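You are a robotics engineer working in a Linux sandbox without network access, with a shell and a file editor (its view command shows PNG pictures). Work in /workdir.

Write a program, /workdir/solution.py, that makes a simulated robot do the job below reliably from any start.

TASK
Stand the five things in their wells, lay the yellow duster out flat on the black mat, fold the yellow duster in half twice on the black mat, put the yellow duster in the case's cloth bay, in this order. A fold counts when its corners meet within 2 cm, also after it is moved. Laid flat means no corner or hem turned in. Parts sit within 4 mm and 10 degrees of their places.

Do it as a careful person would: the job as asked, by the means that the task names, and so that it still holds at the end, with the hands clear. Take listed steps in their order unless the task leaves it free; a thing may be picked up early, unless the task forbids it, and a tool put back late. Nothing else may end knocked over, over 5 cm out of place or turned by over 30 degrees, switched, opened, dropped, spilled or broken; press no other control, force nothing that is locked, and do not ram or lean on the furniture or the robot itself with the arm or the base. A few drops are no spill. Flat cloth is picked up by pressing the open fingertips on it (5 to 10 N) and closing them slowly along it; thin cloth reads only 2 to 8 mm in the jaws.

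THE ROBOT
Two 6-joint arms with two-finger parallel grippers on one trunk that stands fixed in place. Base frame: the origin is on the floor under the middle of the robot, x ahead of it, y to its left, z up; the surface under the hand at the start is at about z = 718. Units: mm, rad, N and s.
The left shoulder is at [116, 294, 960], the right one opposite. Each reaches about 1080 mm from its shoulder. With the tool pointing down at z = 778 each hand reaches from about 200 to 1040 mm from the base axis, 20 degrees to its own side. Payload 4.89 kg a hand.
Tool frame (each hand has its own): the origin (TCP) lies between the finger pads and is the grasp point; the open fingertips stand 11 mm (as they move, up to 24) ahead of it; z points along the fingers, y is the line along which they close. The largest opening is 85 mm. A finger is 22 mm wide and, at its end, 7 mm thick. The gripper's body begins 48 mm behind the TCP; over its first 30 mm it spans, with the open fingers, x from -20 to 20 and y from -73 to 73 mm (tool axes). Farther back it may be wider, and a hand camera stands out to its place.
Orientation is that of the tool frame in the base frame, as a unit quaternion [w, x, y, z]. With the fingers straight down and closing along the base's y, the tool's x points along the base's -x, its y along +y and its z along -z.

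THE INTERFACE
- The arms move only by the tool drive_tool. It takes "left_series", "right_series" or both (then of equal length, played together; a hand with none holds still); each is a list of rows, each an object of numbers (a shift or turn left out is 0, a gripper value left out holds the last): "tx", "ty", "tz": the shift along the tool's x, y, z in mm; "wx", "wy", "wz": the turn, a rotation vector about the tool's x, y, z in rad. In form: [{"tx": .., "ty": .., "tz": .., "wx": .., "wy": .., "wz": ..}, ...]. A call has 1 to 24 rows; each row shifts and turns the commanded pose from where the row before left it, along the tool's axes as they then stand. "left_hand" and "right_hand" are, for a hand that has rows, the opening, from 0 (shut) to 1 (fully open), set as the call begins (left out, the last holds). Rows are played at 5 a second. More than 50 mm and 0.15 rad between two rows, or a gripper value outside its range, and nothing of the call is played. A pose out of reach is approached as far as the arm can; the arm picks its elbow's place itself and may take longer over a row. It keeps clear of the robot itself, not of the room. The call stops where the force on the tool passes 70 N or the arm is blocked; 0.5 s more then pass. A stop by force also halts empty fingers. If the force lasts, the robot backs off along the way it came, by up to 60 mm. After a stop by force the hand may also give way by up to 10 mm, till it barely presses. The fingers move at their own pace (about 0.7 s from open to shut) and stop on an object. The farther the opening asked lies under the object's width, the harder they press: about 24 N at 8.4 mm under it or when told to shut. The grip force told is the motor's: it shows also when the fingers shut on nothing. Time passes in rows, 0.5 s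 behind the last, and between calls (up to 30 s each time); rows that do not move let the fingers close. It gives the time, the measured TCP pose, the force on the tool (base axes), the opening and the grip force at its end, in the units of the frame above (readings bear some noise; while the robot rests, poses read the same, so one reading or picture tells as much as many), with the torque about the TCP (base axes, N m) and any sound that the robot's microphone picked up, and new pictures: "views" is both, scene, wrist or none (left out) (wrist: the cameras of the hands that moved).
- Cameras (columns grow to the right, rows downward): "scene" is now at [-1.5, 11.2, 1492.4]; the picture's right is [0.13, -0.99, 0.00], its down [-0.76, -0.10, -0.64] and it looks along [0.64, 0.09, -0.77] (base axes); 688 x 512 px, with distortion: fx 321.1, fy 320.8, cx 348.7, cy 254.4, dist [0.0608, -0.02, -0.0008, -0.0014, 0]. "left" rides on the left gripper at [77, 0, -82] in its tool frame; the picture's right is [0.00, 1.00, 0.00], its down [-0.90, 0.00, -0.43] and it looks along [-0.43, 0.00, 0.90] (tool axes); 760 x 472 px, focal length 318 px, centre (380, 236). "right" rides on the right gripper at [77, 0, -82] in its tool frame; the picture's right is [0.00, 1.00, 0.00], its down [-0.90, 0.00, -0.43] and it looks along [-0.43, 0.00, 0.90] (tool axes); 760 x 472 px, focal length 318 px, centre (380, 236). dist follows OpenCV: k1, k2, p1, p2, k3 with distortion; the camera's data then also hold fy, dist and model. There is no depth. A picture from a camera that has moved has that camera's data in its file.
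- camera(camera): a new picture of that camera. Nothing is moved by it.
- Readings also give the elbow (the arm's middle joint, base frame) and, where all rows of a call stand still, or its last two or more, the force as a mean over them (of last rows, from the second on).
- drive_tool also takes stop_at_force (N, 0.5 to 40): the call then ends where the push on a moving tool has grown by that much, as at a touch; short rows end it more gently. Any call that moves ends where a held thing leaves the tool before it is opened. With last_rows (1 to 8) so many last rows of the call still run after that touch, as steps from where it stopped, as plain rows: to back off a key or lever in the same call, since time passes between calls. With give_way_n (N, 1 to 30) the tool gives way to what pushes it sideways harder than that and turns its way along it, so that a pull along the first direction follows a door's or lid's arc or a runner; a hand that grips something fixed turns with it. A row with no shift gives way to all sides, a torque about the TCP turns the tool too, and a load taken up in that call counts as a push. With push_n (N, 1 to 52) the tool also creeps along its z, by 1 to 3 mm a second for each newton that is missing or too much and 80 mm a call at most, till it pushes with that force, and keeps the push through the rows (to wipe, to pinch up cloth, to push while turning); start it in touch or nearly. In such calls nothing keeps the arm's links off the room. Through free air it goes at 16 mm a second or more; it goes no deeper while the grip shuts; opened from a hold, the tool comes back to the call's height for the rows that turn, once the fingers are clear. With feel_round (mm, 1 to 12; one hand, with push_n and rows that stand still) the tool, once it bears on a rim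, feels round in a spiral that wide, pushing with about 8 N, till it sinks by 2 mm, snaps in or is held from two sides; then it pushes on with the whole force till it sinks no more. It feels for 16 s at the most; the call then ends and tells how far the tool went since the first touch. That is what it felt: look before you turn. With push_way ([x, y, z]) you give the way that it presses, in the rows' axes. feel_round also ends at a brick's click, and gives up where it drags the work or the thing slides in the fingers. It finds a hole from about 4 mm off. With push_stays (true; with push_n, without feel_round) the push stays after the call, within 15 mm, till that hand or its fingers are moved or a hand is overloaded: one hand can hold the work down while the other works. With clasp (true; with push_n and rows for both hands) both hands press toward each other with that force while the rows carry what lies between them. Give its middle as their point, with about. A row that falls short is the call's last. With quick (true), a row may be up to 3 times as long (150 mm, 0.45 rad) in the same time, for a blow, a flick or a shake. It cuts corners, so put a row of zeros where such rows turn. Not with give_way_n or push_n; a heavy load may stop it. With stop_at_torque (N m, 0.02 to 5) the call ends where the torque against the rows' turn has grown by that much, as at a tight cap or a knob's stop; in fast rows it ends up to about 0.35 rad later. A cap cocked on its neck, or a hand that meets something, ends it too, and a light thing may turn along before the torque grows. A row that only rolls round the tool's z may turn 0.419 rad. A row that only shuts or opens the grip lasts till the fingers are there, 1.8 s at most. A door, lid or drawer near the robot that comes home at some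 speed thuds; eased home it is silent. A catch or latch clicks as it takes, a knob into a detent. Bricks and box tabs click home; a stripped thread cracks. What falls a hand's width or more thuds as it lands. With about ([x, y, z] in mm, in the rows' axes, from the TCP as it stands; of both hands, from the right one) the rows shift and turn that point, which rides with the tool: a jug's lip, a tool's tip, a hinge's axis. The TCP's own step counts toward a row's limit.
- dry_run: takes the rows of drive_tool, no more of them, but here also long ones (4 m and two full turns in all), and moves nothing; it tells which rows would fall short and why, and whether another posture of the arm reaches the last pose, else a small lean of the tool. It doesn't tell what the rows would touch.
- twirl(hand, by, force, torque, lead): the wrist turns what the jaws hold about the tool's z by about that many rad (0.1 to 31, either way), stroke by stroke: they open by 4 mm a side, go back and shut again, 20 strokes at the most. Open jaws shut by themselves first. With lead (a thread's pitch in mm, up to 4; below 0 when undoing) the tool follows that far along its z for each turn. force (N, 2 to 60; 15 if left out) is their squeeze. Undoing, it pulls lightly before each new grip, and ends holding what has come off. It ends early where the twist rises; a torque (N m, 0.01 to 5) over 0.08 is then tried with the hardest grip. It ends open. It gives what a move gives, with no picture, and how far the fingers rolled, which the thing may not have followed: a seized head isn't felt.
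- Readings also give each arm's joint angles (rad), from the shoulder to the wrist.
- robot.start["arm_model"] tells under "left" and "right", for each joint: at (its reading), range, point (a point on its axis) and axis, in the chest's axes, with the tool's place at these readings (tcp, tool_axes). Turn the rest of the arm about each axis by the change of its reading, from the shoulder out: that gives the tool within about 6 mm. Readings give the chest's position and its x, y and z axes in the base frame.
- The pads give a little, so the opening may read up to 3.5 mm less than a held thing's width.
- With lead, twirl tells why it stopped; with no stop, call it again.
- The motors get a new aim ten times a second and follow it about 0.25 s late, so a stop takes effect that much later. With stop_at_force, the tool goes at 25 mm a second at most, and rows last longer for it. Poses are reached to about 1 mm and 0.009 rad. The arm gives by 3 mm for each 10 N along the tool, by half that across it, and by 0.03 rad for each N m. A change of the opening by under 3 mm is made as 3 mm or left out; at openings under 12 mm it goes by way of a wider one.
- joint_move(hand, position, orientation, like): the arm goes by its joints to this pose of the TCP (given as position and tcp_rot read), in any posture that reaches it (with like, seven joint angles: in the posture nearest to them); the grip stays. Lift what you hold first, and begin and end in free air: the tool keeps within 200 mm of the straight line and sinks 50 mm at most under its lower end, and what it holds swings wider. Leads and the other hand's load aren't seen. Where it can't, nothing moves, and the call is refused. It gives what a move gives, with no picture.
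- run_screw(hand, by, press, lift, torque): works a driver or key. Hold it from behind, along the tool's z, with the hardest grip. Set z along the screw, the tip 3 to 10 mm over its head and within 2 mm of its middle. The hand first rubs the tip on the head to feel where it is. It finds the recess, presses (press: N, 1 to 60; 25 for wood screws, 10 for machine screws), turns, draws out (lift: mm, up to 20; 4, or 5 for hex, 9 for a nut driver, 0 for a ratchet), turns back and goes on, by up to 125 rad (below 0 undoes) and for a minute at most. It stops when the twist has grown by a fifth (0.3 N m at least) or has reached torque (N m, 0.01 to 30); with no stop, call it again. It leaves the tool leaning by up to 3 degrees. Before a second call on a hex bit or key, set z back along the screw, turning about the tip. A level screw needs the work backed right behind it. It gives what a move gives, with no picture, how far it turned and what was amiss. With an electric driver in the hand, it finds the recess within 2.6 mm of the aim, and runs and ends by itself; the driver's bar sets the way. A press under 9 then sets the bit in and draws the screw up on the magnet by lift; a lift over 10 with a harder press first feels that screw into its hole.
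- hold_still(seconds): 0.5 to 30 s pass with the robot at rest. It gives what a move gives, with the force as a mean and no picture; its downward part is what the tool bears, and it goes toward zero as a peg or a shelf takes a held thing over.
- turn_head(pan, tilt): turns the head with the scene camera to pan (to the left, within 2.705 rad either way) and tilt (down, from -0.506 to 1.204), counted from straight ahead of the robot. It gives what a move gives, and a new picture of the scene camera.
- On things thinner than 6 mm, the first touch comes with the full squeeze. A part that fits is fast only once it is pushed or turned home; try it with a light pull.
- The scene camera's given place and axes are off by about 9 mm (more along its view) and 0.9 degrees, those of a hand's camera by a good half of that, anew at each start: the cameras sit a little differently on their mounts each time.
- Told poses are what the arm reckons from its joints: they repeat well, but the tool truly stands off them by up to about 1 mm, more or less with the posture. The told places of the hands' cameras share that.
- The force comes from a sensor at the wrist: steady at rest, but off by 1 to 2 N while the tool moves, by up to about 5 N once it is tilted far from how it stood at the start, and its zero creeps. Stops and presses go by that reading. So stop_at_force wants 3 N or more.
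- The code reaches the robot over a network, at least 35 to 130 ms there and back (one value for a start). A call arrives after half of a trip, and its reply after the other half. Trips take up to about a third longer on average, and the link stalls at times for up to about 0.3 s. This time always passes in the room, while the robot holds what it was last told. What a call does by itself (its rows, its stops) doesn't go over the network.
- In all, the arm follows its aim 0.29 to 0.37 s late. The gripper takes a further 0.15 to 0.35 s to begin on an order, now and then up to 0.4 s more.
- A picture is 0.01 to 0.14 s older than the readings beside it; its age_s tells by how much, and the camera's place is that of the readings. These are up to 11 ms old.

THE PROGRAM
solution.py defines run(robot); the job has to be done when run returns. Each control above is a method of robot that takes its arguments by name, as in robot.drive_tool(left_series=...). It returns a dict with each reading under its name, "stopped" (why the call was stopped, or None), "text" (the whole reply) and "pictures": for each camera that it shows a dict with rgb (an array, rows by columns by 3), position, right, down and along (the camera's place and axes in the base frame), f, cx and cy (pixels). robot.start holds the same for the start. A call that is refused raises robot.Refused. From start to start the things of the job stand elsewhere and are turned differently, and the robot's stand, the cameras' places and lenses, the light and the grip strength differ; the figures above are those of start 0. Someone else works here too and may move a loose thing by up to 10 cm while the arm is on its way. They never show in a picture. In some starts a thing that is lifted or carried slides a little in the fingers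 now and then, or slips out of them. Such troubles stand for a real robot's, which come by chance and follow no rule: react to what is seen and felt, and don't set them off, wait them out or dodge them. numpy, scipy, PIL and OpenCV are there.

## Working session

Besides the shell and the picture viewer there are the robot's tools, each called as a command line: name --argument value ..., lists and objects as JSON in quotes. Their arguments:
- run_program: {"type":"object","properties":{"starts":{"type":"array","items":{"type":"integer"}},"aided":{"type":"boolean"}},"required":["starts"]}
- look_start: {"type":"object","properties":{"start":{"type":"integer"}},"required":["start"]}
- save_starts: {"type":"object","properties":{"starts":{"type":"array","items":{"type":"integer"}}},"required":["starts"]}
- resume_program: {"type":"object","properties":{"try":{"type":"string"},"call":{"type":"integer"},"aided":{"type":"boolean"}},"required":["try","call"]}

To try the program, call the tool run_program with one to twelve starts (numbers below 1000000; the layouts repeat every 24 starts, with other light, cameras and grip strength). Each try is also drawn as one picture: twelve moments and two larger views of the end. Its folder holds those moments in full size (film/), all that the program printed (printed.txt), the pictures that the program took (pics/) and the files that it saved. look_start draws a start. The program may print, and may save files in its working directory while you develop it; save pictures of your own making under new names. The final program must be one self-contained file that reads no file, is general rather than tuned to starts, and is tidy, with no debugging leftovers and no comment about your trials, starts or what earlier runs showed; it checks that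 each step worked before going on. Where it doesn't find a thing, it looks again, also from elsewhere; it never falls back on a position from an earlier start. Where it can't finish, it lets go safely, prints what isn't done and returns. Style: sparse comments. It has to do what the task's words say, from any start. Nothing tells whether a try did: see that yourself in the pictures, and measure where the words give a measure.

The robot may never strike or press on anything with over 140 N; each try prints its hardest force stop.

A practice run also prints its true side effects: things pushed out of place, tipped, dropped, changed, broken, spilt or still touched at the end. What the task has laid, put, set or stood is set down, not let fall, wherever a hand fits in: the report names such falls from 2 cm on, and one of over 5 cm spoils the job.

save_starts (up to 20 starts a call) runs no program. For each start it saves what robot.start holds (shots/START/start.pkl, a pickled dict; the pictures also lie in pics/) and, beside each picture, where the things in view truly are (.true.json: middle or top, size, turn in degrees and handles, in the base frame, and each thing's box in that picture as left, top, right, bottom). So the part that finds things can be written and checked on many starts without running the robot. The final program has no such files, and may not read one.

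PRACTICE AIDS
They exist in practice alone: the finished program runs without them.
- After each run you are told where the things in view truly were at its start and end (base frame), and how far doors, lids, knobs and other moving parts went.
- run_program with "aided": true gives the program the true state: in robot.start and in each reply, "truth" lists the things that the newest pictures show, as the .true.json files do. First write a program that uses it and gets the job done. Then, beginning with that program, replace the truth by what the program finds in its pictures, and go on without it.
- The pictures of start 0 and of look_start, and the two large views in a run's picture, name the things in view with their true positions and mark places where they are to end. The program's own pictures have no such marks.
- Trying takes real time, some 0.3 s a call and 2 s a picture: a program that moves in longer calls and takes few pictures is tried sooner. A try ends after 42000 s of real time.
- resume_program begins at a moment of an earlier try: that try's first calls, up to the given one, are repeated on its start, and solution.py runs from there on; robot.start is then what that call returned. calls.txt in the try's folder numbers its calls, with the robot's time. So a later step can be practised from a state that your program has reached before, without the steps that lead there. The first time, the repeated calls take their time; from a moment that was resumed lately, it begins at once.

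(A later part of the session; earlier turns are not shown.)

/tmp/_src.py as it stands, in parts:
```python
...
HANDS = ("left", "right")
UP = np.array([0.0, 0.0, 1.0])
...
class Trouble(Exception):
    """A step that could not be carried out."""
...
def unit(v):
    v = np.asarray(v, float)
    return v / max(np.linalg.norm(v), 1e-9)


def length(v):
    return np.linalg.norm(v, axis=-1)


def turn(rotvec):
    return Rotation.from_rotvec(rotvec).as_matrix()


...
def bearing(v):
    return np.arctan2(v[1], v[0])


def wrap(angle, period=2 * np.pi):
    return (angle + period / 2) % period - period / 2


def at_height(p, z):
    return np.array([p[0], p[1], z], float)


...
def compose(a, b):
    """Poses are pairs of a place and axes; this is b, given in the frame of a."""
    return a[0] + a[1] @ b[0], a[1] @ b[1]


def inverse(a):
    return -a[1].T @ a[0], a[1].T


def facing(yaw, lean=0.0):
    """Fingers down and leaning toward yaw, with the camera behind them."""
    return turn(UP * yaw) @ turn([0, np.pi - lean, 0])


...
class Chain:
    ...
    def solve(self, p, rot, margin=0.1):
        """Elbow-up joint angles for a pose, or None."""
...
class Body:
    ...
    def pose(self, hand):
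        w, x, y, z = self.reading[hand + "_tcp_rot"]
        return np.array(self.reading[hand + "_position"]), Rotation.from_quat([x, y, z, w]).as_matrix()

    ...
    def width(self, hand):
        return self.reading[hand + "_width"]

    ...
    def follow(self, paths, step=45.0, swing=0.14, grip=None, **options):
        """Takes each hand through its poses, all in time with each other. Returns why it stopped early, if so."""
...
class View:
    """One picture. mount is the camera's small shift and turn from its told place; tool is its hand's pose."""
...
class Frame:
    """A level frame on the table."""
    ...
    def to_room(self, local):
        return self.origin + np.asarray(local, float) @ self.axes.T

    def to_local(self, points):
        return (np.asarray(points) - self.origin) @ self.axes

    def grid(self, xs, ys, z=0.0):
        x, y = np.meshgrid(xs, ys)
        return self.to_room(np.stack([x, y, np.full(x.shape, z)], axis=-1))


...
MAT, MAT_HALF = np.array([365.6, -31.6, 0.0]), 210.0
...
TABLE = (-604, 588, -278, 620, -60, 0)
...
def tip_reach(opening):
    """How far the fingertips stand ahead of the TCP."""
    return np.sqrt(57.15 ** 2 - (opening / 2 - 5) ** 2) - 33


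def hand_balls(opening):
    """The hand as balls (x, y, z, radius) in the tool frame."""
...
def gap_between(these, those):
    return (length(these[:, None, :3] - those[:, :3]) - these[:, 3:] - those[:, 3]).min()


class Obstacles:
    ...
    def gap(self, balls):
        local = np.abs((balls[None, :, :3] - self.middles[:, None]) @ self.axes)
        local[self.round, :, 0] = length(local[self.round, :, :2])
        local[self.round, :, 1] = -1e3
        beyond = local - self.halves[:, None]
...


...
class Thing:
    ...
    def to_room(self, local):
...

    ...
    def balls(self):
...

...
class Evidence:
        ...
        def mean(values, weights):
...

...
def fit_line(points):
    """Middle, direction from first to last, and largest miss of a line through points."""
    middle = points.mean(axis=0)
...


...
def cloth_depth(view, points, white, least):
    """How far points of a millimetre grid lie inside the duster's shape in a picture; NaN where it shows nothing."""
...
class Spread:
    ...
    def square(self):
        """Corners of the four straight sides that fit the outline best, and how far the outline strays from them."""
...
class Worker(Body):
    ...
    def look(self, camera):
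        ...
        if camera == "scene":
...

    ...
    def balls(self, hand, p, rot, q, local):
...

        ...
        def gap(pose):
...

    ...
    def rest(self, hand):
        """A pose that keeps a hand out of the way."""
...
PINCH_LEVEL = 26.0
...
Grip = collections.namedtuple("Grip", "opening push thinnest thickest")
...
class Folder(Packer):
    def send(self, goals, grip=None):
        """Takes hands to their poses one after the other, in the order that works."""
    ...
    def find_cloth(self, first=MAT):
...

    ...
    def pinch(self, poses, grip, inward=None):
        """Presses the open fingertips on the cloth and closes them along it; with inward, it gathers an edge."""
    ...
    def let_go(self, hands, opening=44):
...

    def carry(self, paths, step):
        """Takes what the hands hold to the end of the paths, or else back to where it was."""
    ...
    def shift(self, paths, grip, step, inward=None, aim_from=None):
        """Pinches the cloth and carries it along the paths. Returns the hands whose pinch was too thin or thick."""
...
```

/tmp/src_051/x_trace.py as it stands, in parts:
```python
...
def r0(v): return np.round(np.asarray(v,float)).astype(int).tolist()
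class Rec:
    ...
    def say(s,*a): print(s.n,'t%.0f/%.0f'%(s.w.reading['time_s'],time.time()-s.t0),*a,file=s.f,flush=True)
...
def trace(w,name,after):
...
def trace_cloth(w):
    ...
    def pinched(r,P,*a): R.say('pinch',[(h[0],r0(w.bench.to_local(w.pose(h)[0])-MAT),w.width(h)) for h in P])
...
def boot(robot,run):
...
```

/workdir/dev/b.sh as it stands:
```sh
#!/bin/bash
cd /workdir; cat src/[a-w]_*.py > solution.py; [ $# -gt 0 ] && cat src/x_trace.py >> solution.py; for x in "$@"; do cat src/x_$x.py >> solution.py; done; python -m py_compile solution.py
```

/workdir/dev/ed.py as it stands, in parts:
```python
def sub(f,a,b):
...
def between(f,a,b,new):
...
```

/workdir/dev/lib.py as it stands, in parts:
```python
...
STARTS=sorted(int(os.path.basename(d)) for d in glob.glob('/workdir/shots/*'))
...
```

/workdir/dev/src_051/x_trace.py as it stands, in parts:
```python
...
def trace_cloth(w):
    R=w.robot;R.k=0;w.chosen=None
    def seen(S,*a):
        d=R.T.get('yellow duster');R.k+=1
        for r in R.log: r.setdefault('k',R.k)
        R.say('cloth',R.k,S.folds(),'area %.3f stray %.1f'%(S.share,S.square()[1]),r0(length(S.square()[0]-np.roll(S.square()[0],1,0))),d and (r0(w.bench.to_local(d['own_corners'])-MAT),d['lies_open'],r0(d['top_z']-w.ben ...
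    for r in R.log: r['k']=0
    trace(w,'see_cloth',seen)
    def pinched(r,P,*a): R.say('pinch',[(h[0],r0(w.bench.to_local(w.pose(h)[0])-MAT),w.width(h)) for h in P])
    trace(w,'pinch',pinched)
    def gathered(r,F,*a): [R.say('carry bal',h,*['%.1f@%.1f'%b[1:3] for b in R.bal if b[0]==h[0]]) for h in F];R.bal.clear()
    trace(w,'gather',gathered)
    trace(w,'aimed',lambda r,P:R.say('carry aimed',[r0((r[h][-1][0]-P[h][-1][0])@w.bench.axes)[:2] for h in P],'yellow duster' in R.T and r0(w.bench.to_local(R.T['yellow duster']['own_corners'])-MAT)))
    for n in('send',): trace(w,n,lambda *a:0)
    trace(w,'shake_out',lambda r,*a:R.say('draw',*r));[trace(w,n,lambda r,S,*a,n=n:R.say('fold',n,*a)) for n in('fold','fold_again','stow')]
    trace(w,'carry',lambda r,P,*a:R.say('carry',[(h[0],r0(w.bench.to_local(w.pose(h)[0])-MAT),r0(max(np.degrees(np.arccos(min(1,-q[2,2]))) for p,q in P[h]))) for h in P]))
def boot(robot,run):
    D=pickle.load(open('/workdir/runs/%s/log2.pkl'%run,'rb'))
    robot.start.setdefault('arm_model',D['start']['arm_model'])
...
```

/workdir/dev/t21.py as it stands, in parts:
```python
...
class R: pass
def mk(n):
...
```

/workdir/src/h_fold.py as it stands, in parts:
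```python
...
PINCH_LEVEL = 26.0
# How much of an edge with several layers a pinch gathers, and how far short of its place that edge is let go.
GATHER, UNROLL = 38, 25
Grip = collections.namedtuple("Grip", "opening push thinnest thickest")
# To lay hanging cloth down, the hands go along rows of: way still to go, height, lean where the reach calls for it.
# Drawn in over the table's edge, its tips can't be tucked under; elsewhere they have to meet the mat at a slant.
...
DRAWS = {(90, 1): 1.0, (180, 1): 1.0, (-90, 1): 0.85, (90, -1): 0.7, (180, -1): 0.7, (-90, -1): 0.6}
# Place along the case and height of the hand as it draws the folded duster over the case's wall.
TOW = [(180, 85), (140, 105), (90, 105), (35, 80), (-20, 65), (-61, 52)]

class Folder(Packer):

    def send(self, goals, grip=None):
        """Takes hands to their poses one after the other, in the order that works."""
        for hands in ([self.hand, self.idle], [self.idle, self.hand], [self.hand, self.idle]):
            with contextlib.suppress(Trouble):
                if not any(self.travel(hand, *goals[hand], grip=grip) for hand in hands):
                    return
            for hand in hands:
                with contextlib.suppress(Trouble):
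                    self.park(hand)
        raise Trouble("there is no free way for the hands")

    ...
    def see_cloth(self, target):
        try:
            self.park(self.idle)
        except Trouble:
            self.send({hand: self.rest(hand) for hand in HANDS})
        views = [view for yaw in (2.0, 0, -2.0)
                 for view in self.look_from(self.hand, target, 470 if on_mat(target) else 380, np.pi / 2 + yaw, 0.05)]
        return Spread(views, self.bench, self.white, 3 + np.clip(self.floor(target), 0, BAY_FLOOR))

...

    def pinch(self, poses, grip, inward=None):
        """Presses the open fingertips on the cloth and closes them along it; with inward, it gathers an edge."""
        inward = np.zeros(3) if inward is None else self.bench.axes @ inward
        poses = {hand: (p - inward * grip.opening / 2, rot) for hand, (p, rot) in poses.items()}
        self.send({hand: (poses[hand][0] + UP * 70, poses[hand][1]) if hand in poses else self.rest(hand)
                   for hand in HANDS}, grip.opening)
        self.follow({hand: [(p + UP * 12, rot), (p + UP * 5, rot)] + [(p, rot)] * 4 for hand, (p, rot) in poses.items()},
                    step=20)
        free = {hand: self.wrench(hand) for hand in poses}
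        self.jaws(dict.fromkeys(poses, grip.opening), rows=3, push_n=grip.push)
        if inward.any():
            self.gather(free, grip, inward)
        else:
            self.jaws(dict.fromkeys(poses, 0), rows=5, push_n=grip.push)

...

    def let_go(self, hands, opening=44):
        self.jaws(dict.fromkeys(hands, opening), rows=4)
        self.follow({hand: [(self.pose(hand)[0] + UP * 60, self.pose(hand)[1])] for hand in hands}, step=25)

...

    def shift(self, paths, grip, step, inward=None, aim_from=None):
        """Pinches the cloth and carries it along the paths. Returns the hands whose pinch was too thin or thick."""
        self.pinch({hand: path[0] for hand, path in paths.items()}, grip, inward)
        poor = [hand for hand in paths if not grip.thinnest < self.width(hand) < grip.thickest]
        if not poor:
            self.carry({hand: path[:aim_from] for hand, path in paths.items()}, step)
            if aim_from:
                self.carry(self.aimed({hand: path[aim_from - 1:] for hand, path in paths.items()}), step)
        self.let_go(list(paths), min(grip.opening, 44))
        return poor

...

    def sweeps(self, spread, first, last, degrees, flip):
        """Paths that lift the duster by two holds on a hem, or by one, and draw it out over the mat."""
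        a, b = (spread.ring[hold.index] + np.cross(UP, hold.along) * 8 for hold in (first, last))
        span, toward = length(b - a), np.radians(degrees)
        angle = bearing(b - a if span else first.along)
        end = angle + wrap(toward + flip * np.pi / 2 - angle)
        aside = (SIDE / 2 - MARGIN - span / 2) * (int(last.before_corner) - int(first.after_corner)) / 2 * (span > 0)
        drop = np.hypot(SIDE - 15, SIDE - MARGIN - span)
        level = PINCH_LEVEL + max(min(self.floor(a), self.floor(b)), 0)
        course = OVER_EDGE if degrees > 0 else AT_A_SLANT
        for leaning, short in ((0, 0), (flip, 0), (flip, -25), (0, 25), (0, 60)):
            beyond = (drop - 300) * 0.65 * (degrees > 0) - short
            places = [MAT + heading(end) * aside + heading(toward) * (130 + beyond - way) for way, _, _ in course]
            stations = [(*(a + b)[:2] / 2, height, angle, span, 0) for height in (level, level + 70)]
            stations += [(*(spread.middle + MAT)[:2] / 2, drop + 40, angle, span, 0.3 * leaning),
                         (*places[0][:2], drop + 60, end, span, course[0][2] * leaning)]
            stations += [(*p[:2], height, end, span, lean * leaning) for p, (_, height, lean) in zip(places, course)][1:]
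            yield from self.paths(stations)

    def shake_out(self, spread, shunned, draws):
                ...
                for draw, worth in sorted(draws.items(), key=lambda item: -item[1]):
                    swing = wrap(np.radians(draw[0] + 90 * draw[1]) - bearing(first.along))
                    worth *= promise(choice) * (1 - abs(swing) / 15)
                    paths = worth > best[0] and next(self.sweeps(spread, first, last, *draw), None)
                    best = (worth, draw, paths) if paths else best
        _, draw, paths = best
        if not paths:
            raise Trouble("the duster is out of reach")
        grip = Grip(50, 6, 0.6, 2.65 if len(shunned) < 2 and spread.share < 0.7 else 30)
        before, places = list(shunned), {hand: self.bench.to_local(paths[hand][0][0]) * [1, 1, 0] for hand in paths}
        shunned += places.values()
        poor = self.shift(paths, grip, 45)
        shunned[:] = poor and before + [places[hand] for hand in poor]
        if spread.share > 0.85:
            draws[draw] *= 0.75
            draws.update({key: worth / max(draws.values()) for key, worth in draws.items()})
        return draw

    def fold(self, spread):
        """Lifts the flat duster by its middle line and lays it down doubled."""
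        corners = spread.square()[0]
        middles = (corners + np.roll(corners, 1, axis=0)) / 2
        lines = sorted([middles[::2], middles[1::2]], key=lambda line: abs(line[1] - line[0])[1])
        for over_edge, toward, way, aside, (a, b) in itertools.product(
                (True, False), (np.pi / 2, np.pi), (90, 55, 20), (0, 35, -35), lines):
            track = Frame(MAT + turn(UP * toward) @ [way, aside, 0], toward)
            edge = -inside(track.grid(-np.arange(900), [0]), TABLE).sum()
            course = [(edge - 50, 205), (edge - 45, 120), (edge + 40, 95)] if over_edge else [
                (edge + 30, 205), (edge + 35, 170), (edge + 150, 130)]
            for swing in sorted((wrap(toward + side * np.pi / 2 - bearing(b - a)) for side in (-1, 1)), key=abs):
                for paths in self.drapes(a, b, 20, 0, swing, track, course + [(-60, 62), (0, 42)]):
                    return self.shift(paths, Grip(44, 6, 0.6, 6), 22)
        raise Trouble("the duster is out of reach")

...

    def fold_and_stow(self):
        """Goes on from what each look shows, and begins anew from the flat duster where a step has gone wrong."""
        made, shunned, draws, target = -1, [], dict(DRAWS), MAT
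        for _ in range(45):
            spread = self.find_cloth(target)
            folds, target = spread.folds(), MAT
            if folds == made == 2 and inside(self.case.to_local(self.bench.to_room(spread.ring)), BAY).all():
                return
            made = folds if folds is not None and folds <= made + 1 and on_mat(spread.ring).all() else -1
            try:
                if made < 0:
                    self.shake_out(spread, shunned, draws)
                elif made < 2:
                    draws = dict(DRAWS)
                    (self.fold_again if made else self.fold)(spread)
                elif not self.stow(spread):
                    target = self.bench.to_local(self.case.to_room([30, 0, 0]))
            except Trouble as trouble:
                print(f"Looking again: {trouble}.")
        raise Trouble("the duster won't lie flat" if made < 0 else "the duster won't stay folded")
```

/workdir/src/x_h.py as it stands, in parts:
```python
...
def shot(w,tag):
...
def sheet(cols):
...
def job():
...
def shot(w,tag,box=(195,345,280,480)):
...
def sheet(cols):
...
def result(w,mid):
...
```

```bash
cd /workdir && cat dev/t21.py dev/t32.py dev/ed.py && grep -n "def \|^[A-Z_]* *=" src/g_pack.py src/d_things.py | cut -c1-150
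```

```text
exec(open('/workdir/dev/lib.py').read())
class R: pass
def mk(n):
    r=R();r.start=start(n);w=Folder(r);w.bench=w.case=true_frame(truth(n));w.hand,w.idle=sorted(HANDS, key=lambda h: length(w.bench.to_room([-180,0,0]) - w.chain[h].base))
    w.things={k:w.seat(k) for k in SIZES};return w
def best(w,row,splay):
    b=-99
    for sides in((-1,1),(1,-1)):
        for P in itertools.product(*(w.hand_paths(h,s,splay,[row]) for h,s in zip(HANDS,sides))):
            b=max(b,gap_between(*[w.balls(h,*p[0],hand_balls(0)) for h,p in zip(HANDS,P)]))
    return b
if __name__=='__main__':
  W=[mk(n) for n in STARTS]
  for h in HANDS: c=W[0].chain[h];print(h,((c.points-c.base)@c.axes[1]).round())
  for name,(x,y,h,a) in dict(right=(272,0,120,90),right_b=(272,80,120,90),right_f=(272,-80,120,90),mid90=(0,40,26,90),left90=(-100,20,42,90),front=(0,-296,120,0),front_l=(-60,-296,120,0),front_r=(80,-296,120,0),mid0=(0,0,26,0)).items():
    for sp in(0.1,0.2,0.3,0.4):
        print(name,sp,np.percentile([best(w,(MAT[0]+x,MAT[1]+y,h,np.radians(a),116,0),sp) for w in W],[3,10,25,50,90]).round())
__name__='x';exec(open('/workdir/dev/t21.py').read());import pickle;exec(open('/workdir/src/x_h.py').read())
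L=0.85;x0=400;end=28;hz=26
for lean in(-.3,):
  rows=[(628,30,.4,76),(625,-25,.6,76),(595,-45,L,76),(595,4,L,0),(600,70,.5,0),(600,130,.25,0),(540,128,0,0),(485,95,lean,0),(x0+end,hz,lean,0),(x0+end,hz+50,lean,0)]
  for y in(30,80,130):
    R_=[flip_paths(mk(n),y,rows) for n in STARTS[::2]];print(lean,y,sum(r[0]>28 for r in R_),len(R_),[n for n,r in zip(STARTS[::2],R_) if r[0]<=28])
def sub(f,a,b):
    f='/workdir/src/'+f+'.py';s=open(f).read();assert s.count(a)==1,(f,a);open(f,'w').write(s.replace(a,b))
def between(f,a,b,new):
    f='/workdir/src/'+f+'.py';s=open(f).read();i=s.index(a);k=s.index(b,i) if b else len(s);open(f,'w').write(s[:i]+new+s[k:])
src/g_pack.py:5:WELL_VIEWS = [((-170, 0, 60), 270, 2.9), ((-170, 0, 60), 270, 1.7)]
src/g_pack.py:7:GRIP_LEVEL = {"tin": 21.5, "cleaner": 42, "oil": 31, "slide": 33, "tuner": 24}
src/g_pack.py:10:def grips_from_above(name):
src/g_pack.py:21:def grips_from_beside(name):
src/g_pack.py:31:    def seat(self, name, case=None):
src/g_pack.py:36:    def seated(self, name):
src/g_pack.py:39:    def evidence(self, views, name, thing=None):
src/g_pack.py:46:    def find_case(self, views):
src/g_pack.py:48:        def likeness(fit):
src/g_pack.py:64:    def find_things(self, views=None):
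src/g_pack.py:79:    def search(self, name):
src/g_pack.py:91:    def find(self, views, name, hunch=None):
src/g_pack.py:101:    def access(self, thing, grip, openings, obstacles, picking):
src/g_pack.py:128:    def plan(self, name, goal):
src/g_pack.py:142:    def as_expected(self, view, near):
src/g_pack.py:151:    def pick(self, name, pose, opening, width):
src/g_pack.py:176:    def lift(self, held):
src/g_pack.py:193:    def in_hand(self, held, width):
src/g_pack.py:216:    def put(self, held, width, pose, goal):
src/g_pack.py:240:    def well_in(self, view, held):
src/g_pack.py:253:    def lower(self, pose, depth):
src/g_pack.py:266:    def aligned(held, rot, goal):
src/g_pack.py:275:    def free_spots(self, thing, lying):
src/g_pack.py:289:    def refuge(self, held, width):
src/g_pack.py:298:    def open_wells(self, filled, case=None):
src/g_pack.py:305:    def slide_case(self, shift):
src/g_pack.py:326:    def draw_case_in(self, filled):
src/g_pack.py:335:    def bring(self, goals):
src/g_pack.py:345:    def pack_next(self, shifted):
src/g_pack.py:361:    def pack(self, views):
src/d_things.py:5:SIZES = {"cleaner": (38, 38, 85), "oil": (29, 29, 68), "tuner": (42, 24, 46), "tin": (52, 52, 40),
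src/d_things.py:8:PROFILES = {"cleaner": [[(19, 1.5), (19, 68.5), (17.5, 70.5)], [(10, 70.5), (10, 85.5)]],
src/d_things.py:12:TOP_RINGS = {"tin": 23.2, "slide": 9.3}
src/d_things.py:15:def ramp(value, low, high):
src/d_things.py:19:def tint(name, colours):
src/d_things.py:34:def yellowness(colours):
src/d_things.py:41:    def __init__(self, name, middle, axes, sunk=0.0):
src/d_things.py:46:    def solid(self):
src/d_things.py:49:    def moved(self, shift, rot=np.eye(3)):
src/d_things.py:52:    def to_room(self, local):
src/d_things.py:55:    def skin(self, parts=None, around=12, levels=4):
src/d_things.py:65:    def balls(self):
src/d_things.py:68:    def crown(self, eye):
src/d_things.py:81:    def twins(self):
src/d_things.py:88:    def outline(self, eye, spacing=5.0):
src/d_things.py:111:def circle(radius, z, spacing):
src/d_things.py:117:def lathe_edges(profile, eye, spacing):
src/d_things.py:133:def hidden(points, eye, parts):
src/d_things.py:146:    def __init__(self, view, name, white, bench, others=()):
src/d_things.py:172:    def lines(self, thing, spacing):
src/d_things.py:179:    def scores(self, thing, shifts=np.zeros((1, 3))):
src/d_things.py:188:        def at(places):
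src/d_things.py:192:        def mean(values, weights):
src/d_things.py:205:    def edges(self, thing, reach):
src/d_things.py:220:def fitness(evidence, thing, shifts=np.zeros((1, 3))):
src/d_things.py:225:def snap(evidence, thing, reaches, leeway=(10, 10, 10, 0.3, 0.3, 0.3), axes=np.eye(3)):
src/d_things.py:227:    def varied(x):
src/d_things.py:231:    def errors(x):
src/d_things.py:249:def attitudes(name):
src/d_things.py:260:def likely_spots(evidence, name, bench):
src/d_things.py:279:def find_thing(evidence, name, bench, clearance, hunch=None):
src/d_things.py:281:    def judged(guess):
src/d_things.py:286:    def rested(spot, attitude):
src/d_things.py:292:    def improved(so_far, guesses, count):
```

```bash
cd /workdir
cat > dev/t34.py <<'E'
__name__='x';exec(open('/workdir/dev/t21.py').read());import pickle;exec(open('/workdir/src/x_h.py').read())
import collections
def ok(w,h,x,y,z,ang,lean,sp,roll):
    rot=turn(UP*(w.bench.yaw+ang))@turn([lean,0,0])@turn([0,sp,0])@facing(np.pi*roll)
    q=w.chain[h].solve(w.bench.to_room([x,y,z])-rot[:,2]*24,rot,margin=.05)
    return q is not None and q[2]>.25
res=collections.defaultdict(list)
for n in STARTS:
    w=mk(n);res['hand'].append(w.hand);res['base'].append(w.bench.to_local(w.chain['left'].base))
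    for name,(x,y,ang) in dict(W=(-55,0,np.pi/2),N=(20,55,0)).items():
        res[name+'lean'].append(next((l for l in np.arange(-.6,1,.1) if any(ok(w,w.hand,x,y,42,ang,l,0,r) for r in(0,1))),9))
        res[name+'lean_sp'].append(next((l for l in np.arange(-.6,1,.1) if any(ok(w,w.hand,x,y,42,ang,l,s,r) for r in(0,1) for s in(-.6,-.3,0,.3,.6))),9))
print(collections.Counter(res.pop('hand')));print(np.percentile(res.pop('base'),[0,10,50,90,100],axis=0).round())
for k,v in res.items(): print(k,np.percentile(v,[10,25,50,75,90,97,100]).round(1))
E
python dev/t34.py
```

```text
Counter({'left': 87, 'right': 1})
[[    6. -1091.   230.]
 [  334.  -810.   232.]
 [  432.  -743.   238.]
 [  551.  -611.   247.]
 [  815.  -385.   250.]]
Wlean [-0.4 -0.3 -0.2 -0.   0.2  0.3  0.4]
Wlean_sp [-0.6 -0.6 -0.6 -0.6 -0.6 -0.5 -0. ]
Nlean [-0.4 -0.2 -0.   0.   0.2  0.3  0.3]
Nlean_sp [-0.6 -0.6 -0.4 -0.2 -0.  -0.   0.1]
```

```bash
cd /workdir && python - <<'E'
exec(open('dev/ed.py').read())
between('h_fold','# How much of an edge','# To lay hanging','')
between('h_fold','# Place along the case','\n\nclass Folder','''# Several layers are clamped where they hang this far over the table's edge.
EDGE, OVERHANG = TABLE[1], 29
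# Rows of x, height, lean and opening for the fingertip that goes under them: to clamp them, to turn the halved
# duster's end over onto its far end, and to draw the folded one over the case's wall.
CLAMP = [(EDGE + 40, 30, 0.4, 76), (EDGE + 37, -25, 0.6, 76), (EDGE + 7, -45, 0.85, 76), (EDGE + 7, 3, 0.85, 76),
         (EDGE + 7, 4, 0.85, 50), (EDGE + 7, 4, 0.85, 25), (EDGE + 7, 4, 0.85, 0)]
FAR_END = 367
TURN_OVER = [(600, 70, 0.5, 0), (600, 130, 0.25, 0), (540, 128, 0, 0), (FAR_END + 95, 95, -0.2, 0),
             (FAR_END + 52, 55, -0.2, 0), (FAR_END + 34, 26, -0.2, 0)]
HOIST = [(600, 70, 0.5, 0), (585, 130, 0.25, 0), (550, 175, 0, 0), (360, 175, 0, 0)]
TOW = [(170, 165, 0, 0), (100, 150, 0, 0), (40, 105, 0, 0), (-15, 70, -0.1, 0), (-55, 44, -0.15, 0)]
''')
between('h_fold','    def pinch(','    def let_go','''    def edge_paths(self, span, legs):
        """Ways to clamp an end of the duster at the table's edge and take it along legs of (frame, rows)."""
        def options(hand, side, splays):
            chain = self.chain[hand]
            for splay, roll in itertools.product(splays, (0, np.pi)):
                path, joints, arms = [], [], []
                for frame, (x, height, lean, opening) in ((frame, row) for frame, rows in legs for row in rows):
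                    axes = frame.axes @ turn([0, lean, 0])
                    rot = axes @ turn([-splay * side, 0, 0]) @ facing(np.pi / 2 + roll)
                    p = frame.to_room([x, side * span / 2, height])
                    path.append((p - rot[:, 2] * tip_reach(opening) - axes[:, 0] * opening / 2, rot))
                    joints.append(chain.solve(*path[-1], margin=0.05))
                    if joints[-1] is None or joints[-1][2] < 0.25 or np.ptp(joints[-2:], axis=0).max() > 1.5:
                        break
                    arms.append(self.balls(hand, *path[-1], joints[-1], hand_balls(opening)))
                else:
                    if obstacles.gap(np.vstack(arms)) > -3:
                        yield abs(splay), path, arms

        obstacles = self.obstacles()
        teams = [[options(self.hand, 1, (0, 0.2, -0.2, 0.4, -0.4, 0.6, -0.6))]] if not span else [
            [options(hand, side, (0.35, 0.5, 0.65)) for hand, side in zip(HANDS, sides)] for sides in ((-1, 1), (1, -1))]
        for team in teams:
            for choice in sorted(itertools.product(*team), key=lambda choice: sum(option[0] for option in choice)):
                _, paths, arms = zip(*choice)
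                if not span or min(gap_between(*pair) for pair in zip(*arms)) > 30:
                    yield dict(zip(HANDS if span else [self.hand], paths))

    def press(self, paths, opening):
        """Presses the open fingertips on the cloth where the paths begin."""
        poses = {hand: path[0] for hand, path in paths.items()}
        self.send({hand: (p + UP * 70, rot) for hand, (p, rot) in poses.items()}, opening)
        self.follow({hand: [(p + UP * rise, rot) for rise in (12, 5, 0, 0, 0, 0)] for hand, (p, rot) in poses.items()},
                    step=20)
        self.jaws(dict.fromkeys(poses, opening), rows=3, push_n=6)

''')
between('h_fold','    def shift(','    def sweeps','''    def shift(self, paths, opening, thickest, step):
        """Pinches the cloth and carries it along the paths. Returns the hands whose pinch was empty or too thick."""
        self.press(paths, opening)
        self.jaws(dict.fromkeys(paths, 0), rows=5, push_n=6)
        poor = [hand for hand in paths if not 0.6 < self.width(hand) < thickest]
        if not poor:
            self.carry(paths, step)
        self.let_go(list(paths))
        return poor

    def slide_out(self, spread, y):
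        """Presses on the folded duster and slides it till one end hangs over the table's edge. Returns its y there."""
        size = None
        for _ in range(4):
            corners = spread.square()[0]
            sides = [side for side in zip(corners, np.roll(corners, -1, axis=0)) if length(side[1] - side[0]) < 200]
            if not sides:
                break
            a, b = min(sides, key=lambda side: side[0][0] + side[1][0])
            inward = np.cross(UP, unit(b - a))
            size = size or np.sum((corners - a) @ inward) / 2
            middle, goal = (a + b + inward * size) / 2, np.array([EDGE + OVERHANG - size / 2, y, 0])
            if np.all(np.abs([*(goal - middle)[:2], bearing(inward)]) < [4, 10, 0.04]):
                return middle[1]
            pivot = MAT if inward[0] < 0.9 else middle
            legs = [(middle, 1), (pivot, 1), (pivot, 0), (goal + unit(goal - pivot) * 2.5, 0)]
            paths = next((paths for angle in (np.pi / 2, 0) for paths in self.paths(
                [(*p[:2], PINCH_LEVEL - 2, angle + bearing(inward) * askew, 0, 0) for p, askew in legs])), None)
            if not paths:
                break
            self.press(paths, 60)
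            self.follow({hand: [(at_height(p, self.pose(hand)[0][2]), rot) for p, rot in path]
                         for hand, path in paths.items()}, step=16, swing=0.11, push_n=6)
            self.let_go(list(paths), 60)
            spread = self.find_cloth(goal)
        raise Trouble("the duster won't slide to the table's edge")

    def clamp(self, spread, span, course):
        """Clamps all layers at one end of the duster. Returns the paths for its course, a function of where it lies."""
        def paths_at(y):
            track = Frame(self.bench.to_room([0, y, 0]), self.bench.yaw)
            return next(self.edge_paths(span, [(track, CLAMP)] + course(track)), None)

        places = sorted(np.arange(-135, 95, 25), key=lambda y: abs(y - spread.middle[1]))
        y = next((y for y in places if paths_at(y - 10) and paths_at(y + 10)), None)
        paths = y is not None and paths_at(self.slide_out(spread, y))
        if not paths:
            raise Trouble("the table's edge is out of reach")
        self.send({hand: path[0] for hand, path in paths.items()}, CLAMP[0][3])
        for i, (_, _, _, opening) in enumerate(CLAMP[1:], 1):
            if self.follow({hand: [path[i]] * 3 for hand, path in paths.items()}, step=12,
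                           grip=dict.fromkeys(paths, opening)):
                break
        else:
            if all(self.width(hand) > 0.6 for hand in paths):
                return {hand: path[i:] for hand, path in paths.items()}
        for k in range(i - 1, -1, -1):
            self.follow({hand: [path[k]] * 3 for hand, path in paths.items()}, step=12,
                        grip=dict.fromkeys(paths, CLAMP[k][3]))
        raise Trouble("the duster's end was missed")

    def aimed(self, paths):
        """Shifts and turns the paths so that the duster's held end comes down on its far end."""
        y = np.mean([self.bench.to_local(p + rot[:, 2] * tip_reach(0))[1] for *_, (p, rot) in paths.values()])
        xs, ys = np.arange(FAR_END - 70, FAR_END + 90), np.arange(y - 130, y + 130)
        self.jaws(dict.fromkeys(paths, 0))
        mask = cloth_depth(self.look(self.hand), self.bench.grid(xs, ys, 3), self.white, 0.15) > 0
        hem = np.where(mask, xs, np.inf).min(axis=1)
        rows = np.flatnonzero(hem < np.sort(hem)[70] + 20)
        if not 140 < len(rows) < 180:
            return paths
        middle, along, _ = fit_line(np.column_stack([hem, ys, 0 * ys])[rows[12:-12]])
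        planned = self.bench.to_room([FAR_END, y, 0]), self.bench.axes
        found = self.bench.to_room(middle), self.bench.axes @ turn(UP * (bearing(along) - np.pi / 2))
        return {hand: [compose(found, compose(inverse(planned), pose)) for pose in path]
                for hand, path in paths.items()}

''')
sub('h_fold','''        """Takes hands to their poses one after the other, in the order that works."""
''','''        """Takes the hands to their poses, or to rest if they have none, in the order that works."""
        goals = {hand: goals.get(hand) or self.rest(hand) for hand in HANDS}
''')
sub('h_fold','self.send({hand: self.rest(hand) for hand in HANDS})','self.send({})')
sub('h_fold','grip = Grip(50, 6, 0.6, 2.65 if len(shunned) < 2 and spread.share < 0.7 else 30)','thickest = 2.65 if len(shunned) < 2 and spread.share < 0.7 else 30')
sub('h_fold','self.shift(paths, grip, 45)','self.shift(paths, 50, thickest, 45)')
between('h_fold','            for swing in sorted((wrap(toward','    def fold_and_stow','''            course += [(-60, 62), (0, 42)]
            angle, span = bearing(b - a), length(b - a) - 40
            for swing in sorted((wrap(toward + side * np.pi / 2 - angle) for side in (-1, 1)), key=abs):
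                stations = [(*(a + b)[:2] / 2, height, angle, span, 0) for height in (PINCH_LEVEL, course[0][1])]
                stations += [(*track.to_room([x, 0, height]), angle + swing, span, 0) for x, height in course]
                for paths in self.paths(stations):
                    return self.shift(paths, 44, 6, 22)
        raise Trouble("the duster is out of reach")

    def fold_again(self, spread, span=110):
        """Takes the halved duster by one end and turns that over onto the other."""
        paths = self.clamp(spread, span, lambda track: [(track, TURN_OVER)])
        self.carry({hand: path[:4] for hand, path in paths.items()}, 20)
        self.carry(self.aimed({hand: path[3:] for hand, path in paths.items()}), 20)
        self.let_go(list(paths))

    def stow(self, spread):
        """Lifts the folded duster by its last fold and draws it into the bay."""
        self.carry(self.clamp(spread, 0, lambda track: [(track, HOIST), (self.case, TOW)]), 18)
        self.let_go([self.hand])

''')
between('x_trace','    def pinched(','    trace(w,\'aimed\'','''    def pinched(r,P,*a): R.say('pinch',[(h[0],r0(w.bench.to_local(w.pose(h)[0])-MAT),w.width(h)) for h in P])
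    jw=w.jaws
    def jaws(o,rows=1,**k):
        r=jw(o,rows,**k)
        if rows==5 and 'push_n' in k: pinched(0,o)
        return r
    w.jaws=jaws
    def clamped(P,*a): pinched(0,P);R.say('carry splay',[r0(np.degrees(np.arcsin(p[0][1][:,2]@w.bench.axes[:,1]))) for p in P.values()])
    trace(w,'clamp',clamped)
''')
E
cat > src/x_e.py <<'E'
def run(robot):
    run,steps=job();R,w=boot(robot,run);trace_cloth(w)
    def pic(tag,box=(130,400,200,560)): C=corners(w);shot(w,tag,box);R.say('carry',tag,r0(C-MAT))
    trace(w,'clamp',lambda *a:pic('clamp'));trace(w,'carry',lambda *a:pic('carry',(0,472,65,695)))
    try:
        for name,*a in steps:
            if name=='set': globals().update(a[0]);continue
            getattr(w,name)(w.find_cloth(),*a);result(w,corners(w).mean(0)*[1,0,0]+[79,w.bench.to_local(R.T['yellow duster']['centre'])[1],0])
    except Trouble as e: print(e)
    sheet(6);print(''.join(l.split(None,2)[2] for l in open('trace.txt') if 'carry [' not in l).replace(', ',','))
E
dev/b.sh h e; rm -f dev/shots.pkl; echo "051_start3003 [('fold_again',0),('stow',)]" > dev/which; python dev/mock.py 051_start3003 174 2>&1 | tail -12 | cut -c1-200
cat > dev/t35.py <<'E'
__name__='x';exec(open('/workdir/dev/t21.py').read())
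import collections,time
res=collections.defaultdict(list)
for n in STARTS:
    w=mk(n)
    for name,span,course in(('two',110,lambda t:[(t,TURN_OVER)]),('one',0,lambda t:[(t,TURN_OVER)]),('stow',0,lambda t:[(t,HOIST),(w.case,TOW)])):
        ok=[]
        for y in(-135,-85,-35,15,65,90):
            t=Frame(w.bench.to_room([0,y,0]),w.bench.yaw);P=next(w.edge_paths(span,[(t,CLAMP)]+course(t)),None)
            ok.append(99 if not P else max(abs(np.degrees(np.arcsin(p[0][1][:,2]@w.bench.axes[:,1]))) for p in P.values()))
        res[name].append(ok)
for k,v in res.items():
    v=np.array(v);print(k,(v<99).sum(0),np.median(v,0).round(),'none:',[n for n,r in zip(STARTS,v) if r.min()==99],np.percentile(v.min(1),[50,75,90]).round())
E
time python dev/t35.py
```

```text
    try: G['run'](M())
         ~~~~~~~~^^^^^
  File "/workdir/solution.py", line 2010, in run
    sheet(6);print(''.join(l.split(None,2)[2] for l in open('trace.txt') if 'carry [' not in l).replace(', ',','))
    ~~~~~^^^
  File "/workdir/solution.py", line 1979, in sheet
    cv2.imwrite('/workdir/dev/m1.png',np.vstack([np.hstack(IM[i:i+cols]) for i in range(0,len(IM),cols)]))
                                      ~~~~~~~~~^^^^^^^^^^^^^^^^^^^^^^^^^^^^^^^^^^^^^^^^^^^^^^^^^^^^^^^^^^
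    return _nx.concatenate(arrs, 0, dtype=dtype, casting=casting)
           ~~~~~~~~~~~~~~~^^^^^^^^^^^^^^^^^^^^^^^^^^^^^^^^^^^^^^^
ValueError: need at least one array to concatenate
two [74 60 60 60 66 52] [20. 20. 20. 29. 29. 29.] none: [5, 20, 44, 68, 100, 116, 1004, 2009, 2012, 2034] [20. 31. 99.]
one [88 88 88 88 88 81] [0. 0. 0. 0. 0. 0.] none: [] [0. 0. 0.]
stow [85 86 87 87 87 80] [ 0.  0.  0.  0. 11. 11.] none: [2034] [ 0. 11. 11.]
real	0m59.921s
user	0m59.027s
sys	0m0.748s
```

resume_program --try "051_start3003" --call 174 --aided true

```text
start 3003: the program ran to its end; ended at 577 s after 99 calls; force stops 0; side effects: none; picture: runs/070_start3003/film.png
truly, at the start (base frame, mm): brass slide middle [689.0, 355.0, 753.0], turned -118.0 degrees; fret paste tin middle [970.0, 596.0, 743.0], turned -28.0 degrees; pocket tuner middle [846.0, 573.0, 734.0], turned 56.0 degrees; gloss cleaner bottle middle [758.0, 390.0, 766.0], turned 141.0 degrees; string oil bottle middle [879.0, 515.0, 757.0], turned 148.0 degrees; yellow duster middle [682.0, 50.0, 727.0], its own corners [[615.0, 13.0, 712.0], [692.0, 54.0, 713.0], [806.0, 79.0, 712.0], [676.0, -57.0, 712.0]], 32% lying open; black mat top [655.0, 33.0, 711.0], turned 47.0 degrees; case's cloth bay top [926.0, 280.0, 728.0], turned -133.0 degrees
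truly, at the end (base frame, mm): brass slide middle [1016.0, 394.0, 765.0], turned -128.0 degrees; fret paste tin middle [1064.0, 447.0, 755.0], turned -38.0 degrees; pocket tuner middle [993.0, 469.0, 758.0], turned 48.0 degrees; yellow duster middle [928.0, 290.0, 732.0], its own corners [[819.0, 288.0, 730.0], [820.0, 288.0, 736.0], [827.0, 290.0, 729.0], [825.0, 282.0, 729.0]], 26% lying open; black mat top [655.0, 33.0, 711.0], turned 47.0 degrees; care case job board middle [931.0, 370.0, 717.0], turned -133.0 degrees; care case middle [974.0, 331.0, 739.0], turned -133.0 degrees
051_start3003 [('fold_again',0),('stow',)]
END [[372, -91, 2], [374, -90, 0], [370, -81, 5], [365, -79, 4]] [5.9, 14.6]
END [[67, -84, 18], [67, -83, 24], [60, -79, 17], [68, -75, 17]] [8.2, 10.5]
cloth 1 1 area 0.513 stray 3.6 [319,159,315,159] ([[-157,-49,2],[-156,-47,0],[162,-43,1],[159,-45,4]],0.5,10,[5.1,319.5])
cloth 2 None area 0.441 stray 2.7 [273,159,275,158] ([[-63,-58,2],[-62,-56,0],[246,-46,-21],[247,-48,-14]],0.5,9,[7.3,311.0])
pinch [('l',[248,22,20],12.8)]
carry splay [0]
carry clamp [[-62,-58,2],[-61,-56,0],[257,-42,0],[255,-46,0]]
carry aimed [[0,0]] [[6,-60,2],[8,-58,0],[213,-27,147],[213,-30,143]]
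fold fold_again 0
cloth 3 2 area 0.271 stray 6.4 [167,160,159,168] ([[6,-60,2],[8,-58,0],[5,-49,5],[-1,-47,4]],0.27,15,[5.9,14.6])
cloth 4 None area 0.201 stray 7.8 [120,161,120,168] ([[96,-61,2],[96,-60,0],[94,-51,5],[89,-49,4]],0.27,15,[5.5,13.7])
pinch [('l',[247,18,22],5.3)]
carry splay [11]
carry clamp [[100,-61,2],[101,-60,0],[99,-51,6],[94,-49,4]]
fold stow
```

View /workdir/dev/m1.png

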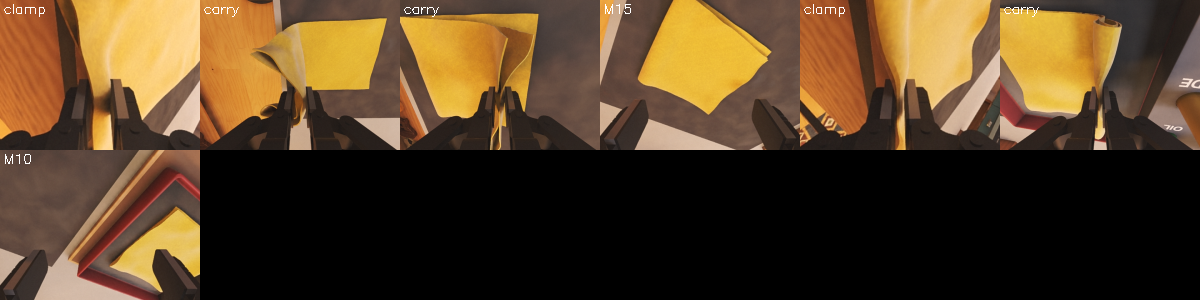

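```bash
cd /workdir; ls runs/070_start3003/pics | tr '\n' ' '; cat dev/lib.py | head -30
```

```text
210_left.json 210_left.png 215_left.json 215_left.png 218_left.json 218_left.png 222_left.json 222_left.png 234_left.json 234_left.png 237_left.json 237_left.png 240_left.json 240_left.png 250_left.json 250_left.png 252_left.json 252_left.png 254_left.json 254_left.png 256_left.json 256_left.png 259_left.json 259_left.png 263_left.json 263_left.png 264_left.json 264_left.png 268_left.json 268_left.png 272_left.json 272_left.png 275_left.json 275_left.png 287_left.json 287_left.png 290_left.json 290_left.png 293_left.json 293_left.png 303_left.json 303_left.png 307_left.json 307_left.png 310_left.json 310_left.png 314_left.json 314_left.png 315_left.json 315_left.png import glob,pickle,json,sys,time,os
sys.path.insert(0,'/workdir/dev')
from mont import mont
SRC=''.join(open(f).read() for f in sorted(glob.glob('/workdir/src/[a-w]_*.py')))
open('/tmp/_src.py','w').write(SRC)
exec(compile(SRC,'/tmp/_src.py','exec'))
np.set_printoptions(suppress=True,precision=2,linewidth=170)
STARTS=sorted(int(os.path.basename(d)) for d in glob.glob('/workdir/shots/*'))
def start(n): return pickle.load(open(f'/workdir/shots/{n}/start.pkl','rb'))
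def truth(n):
    T={}
    for f in glob.glob(f'/workdir/shots/{n}/pics/*.true.json'):
        for t in json.load(open(f))['things']: T[t['name']]=t
    return T
def true_frame(T):
    m=T["case's cloth bay"];return Frame(np.array(m['top'])-UP*17,np.radians(m['yaw']))

def tool_of(r,h):
    w,x,y,z=r[h+'_tcp_rot'];return np.array(r[h+'_position']),Rotation.from_quat([x,y,z,w]).as_matrix()
def logs(pat,cal=False):
    for d in sorted(glob.glob('/workdir/runs/'+pat),key=lambda d:int(d.split('start')[1])):
        if not os.path.exists(d+'/log.pkl'): continue
        L=pickle.load(open(d+'/log.pkl','rb'));T={}
        for r in L:
            for t in r.get('truth',[]): T[t['name']]=t
        V=[View(p,np.zeros(6),tool_of(r,c),r[c+'_width']) for r in L[1:] for c,p in r['pictures'].items()]
        if not cal: yield d,V,T;continue
        m,m2,o,y=pickle.load(open(d+'/cal.pkl','rb'))
        for i,v in enumerate(V): v.remount(m2 if i<2 else m)
        yield d,V,T,Frame(o,y)
```

```bash
cd /workdir && cat > dev/t36.py <<'E'
exec(open('/workdir/dev/lib.py').read())
D=pickle.load(open('runs/051_start3003/log2.pkl','rb'));B=Frame(*D['bench'])
def V(n):
    p=json.load(open(f'runs/070_start3003/pics/{n}_left.json'));p['rgb']=cv2.imread(f'runs/070_start3003/pics/{n}_left.png')[...,::-1];return View(p,D['mount']['left'])
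y=-9.6;xs, ys = np.arange(FAR_END - 70, FAR_END + 90), np.arange(y - 130, y + 130)
mask = cloth_depth(V(254), B.grid(xs, ys, 3), D['white'], 0.15) > 0
hem = np.where(mask, xs, np.inf).min(axis=1);rows = np.flatnonzero(hem < np.sort(hem)[70] + 20);print(len(rows),ys[rows[[0,-1]]],hem[rows[::15]])
cv2.imwrite('dev/m2.png',np.hstack([cv2.resize(cv2.imread(f'runs/070_start3003/pics/{n}_left.png')[20:400,170:660],None,fx=.7,fy=.7,interpolation=cv2.INTER_AREA) for n in(250,254,264)]))
E
python dev/t36.py
```

```text
163 [-91.6  70.4] [372. 370. 369. 369. 368. 367. 367. 367. 367. 366. 363.]
```

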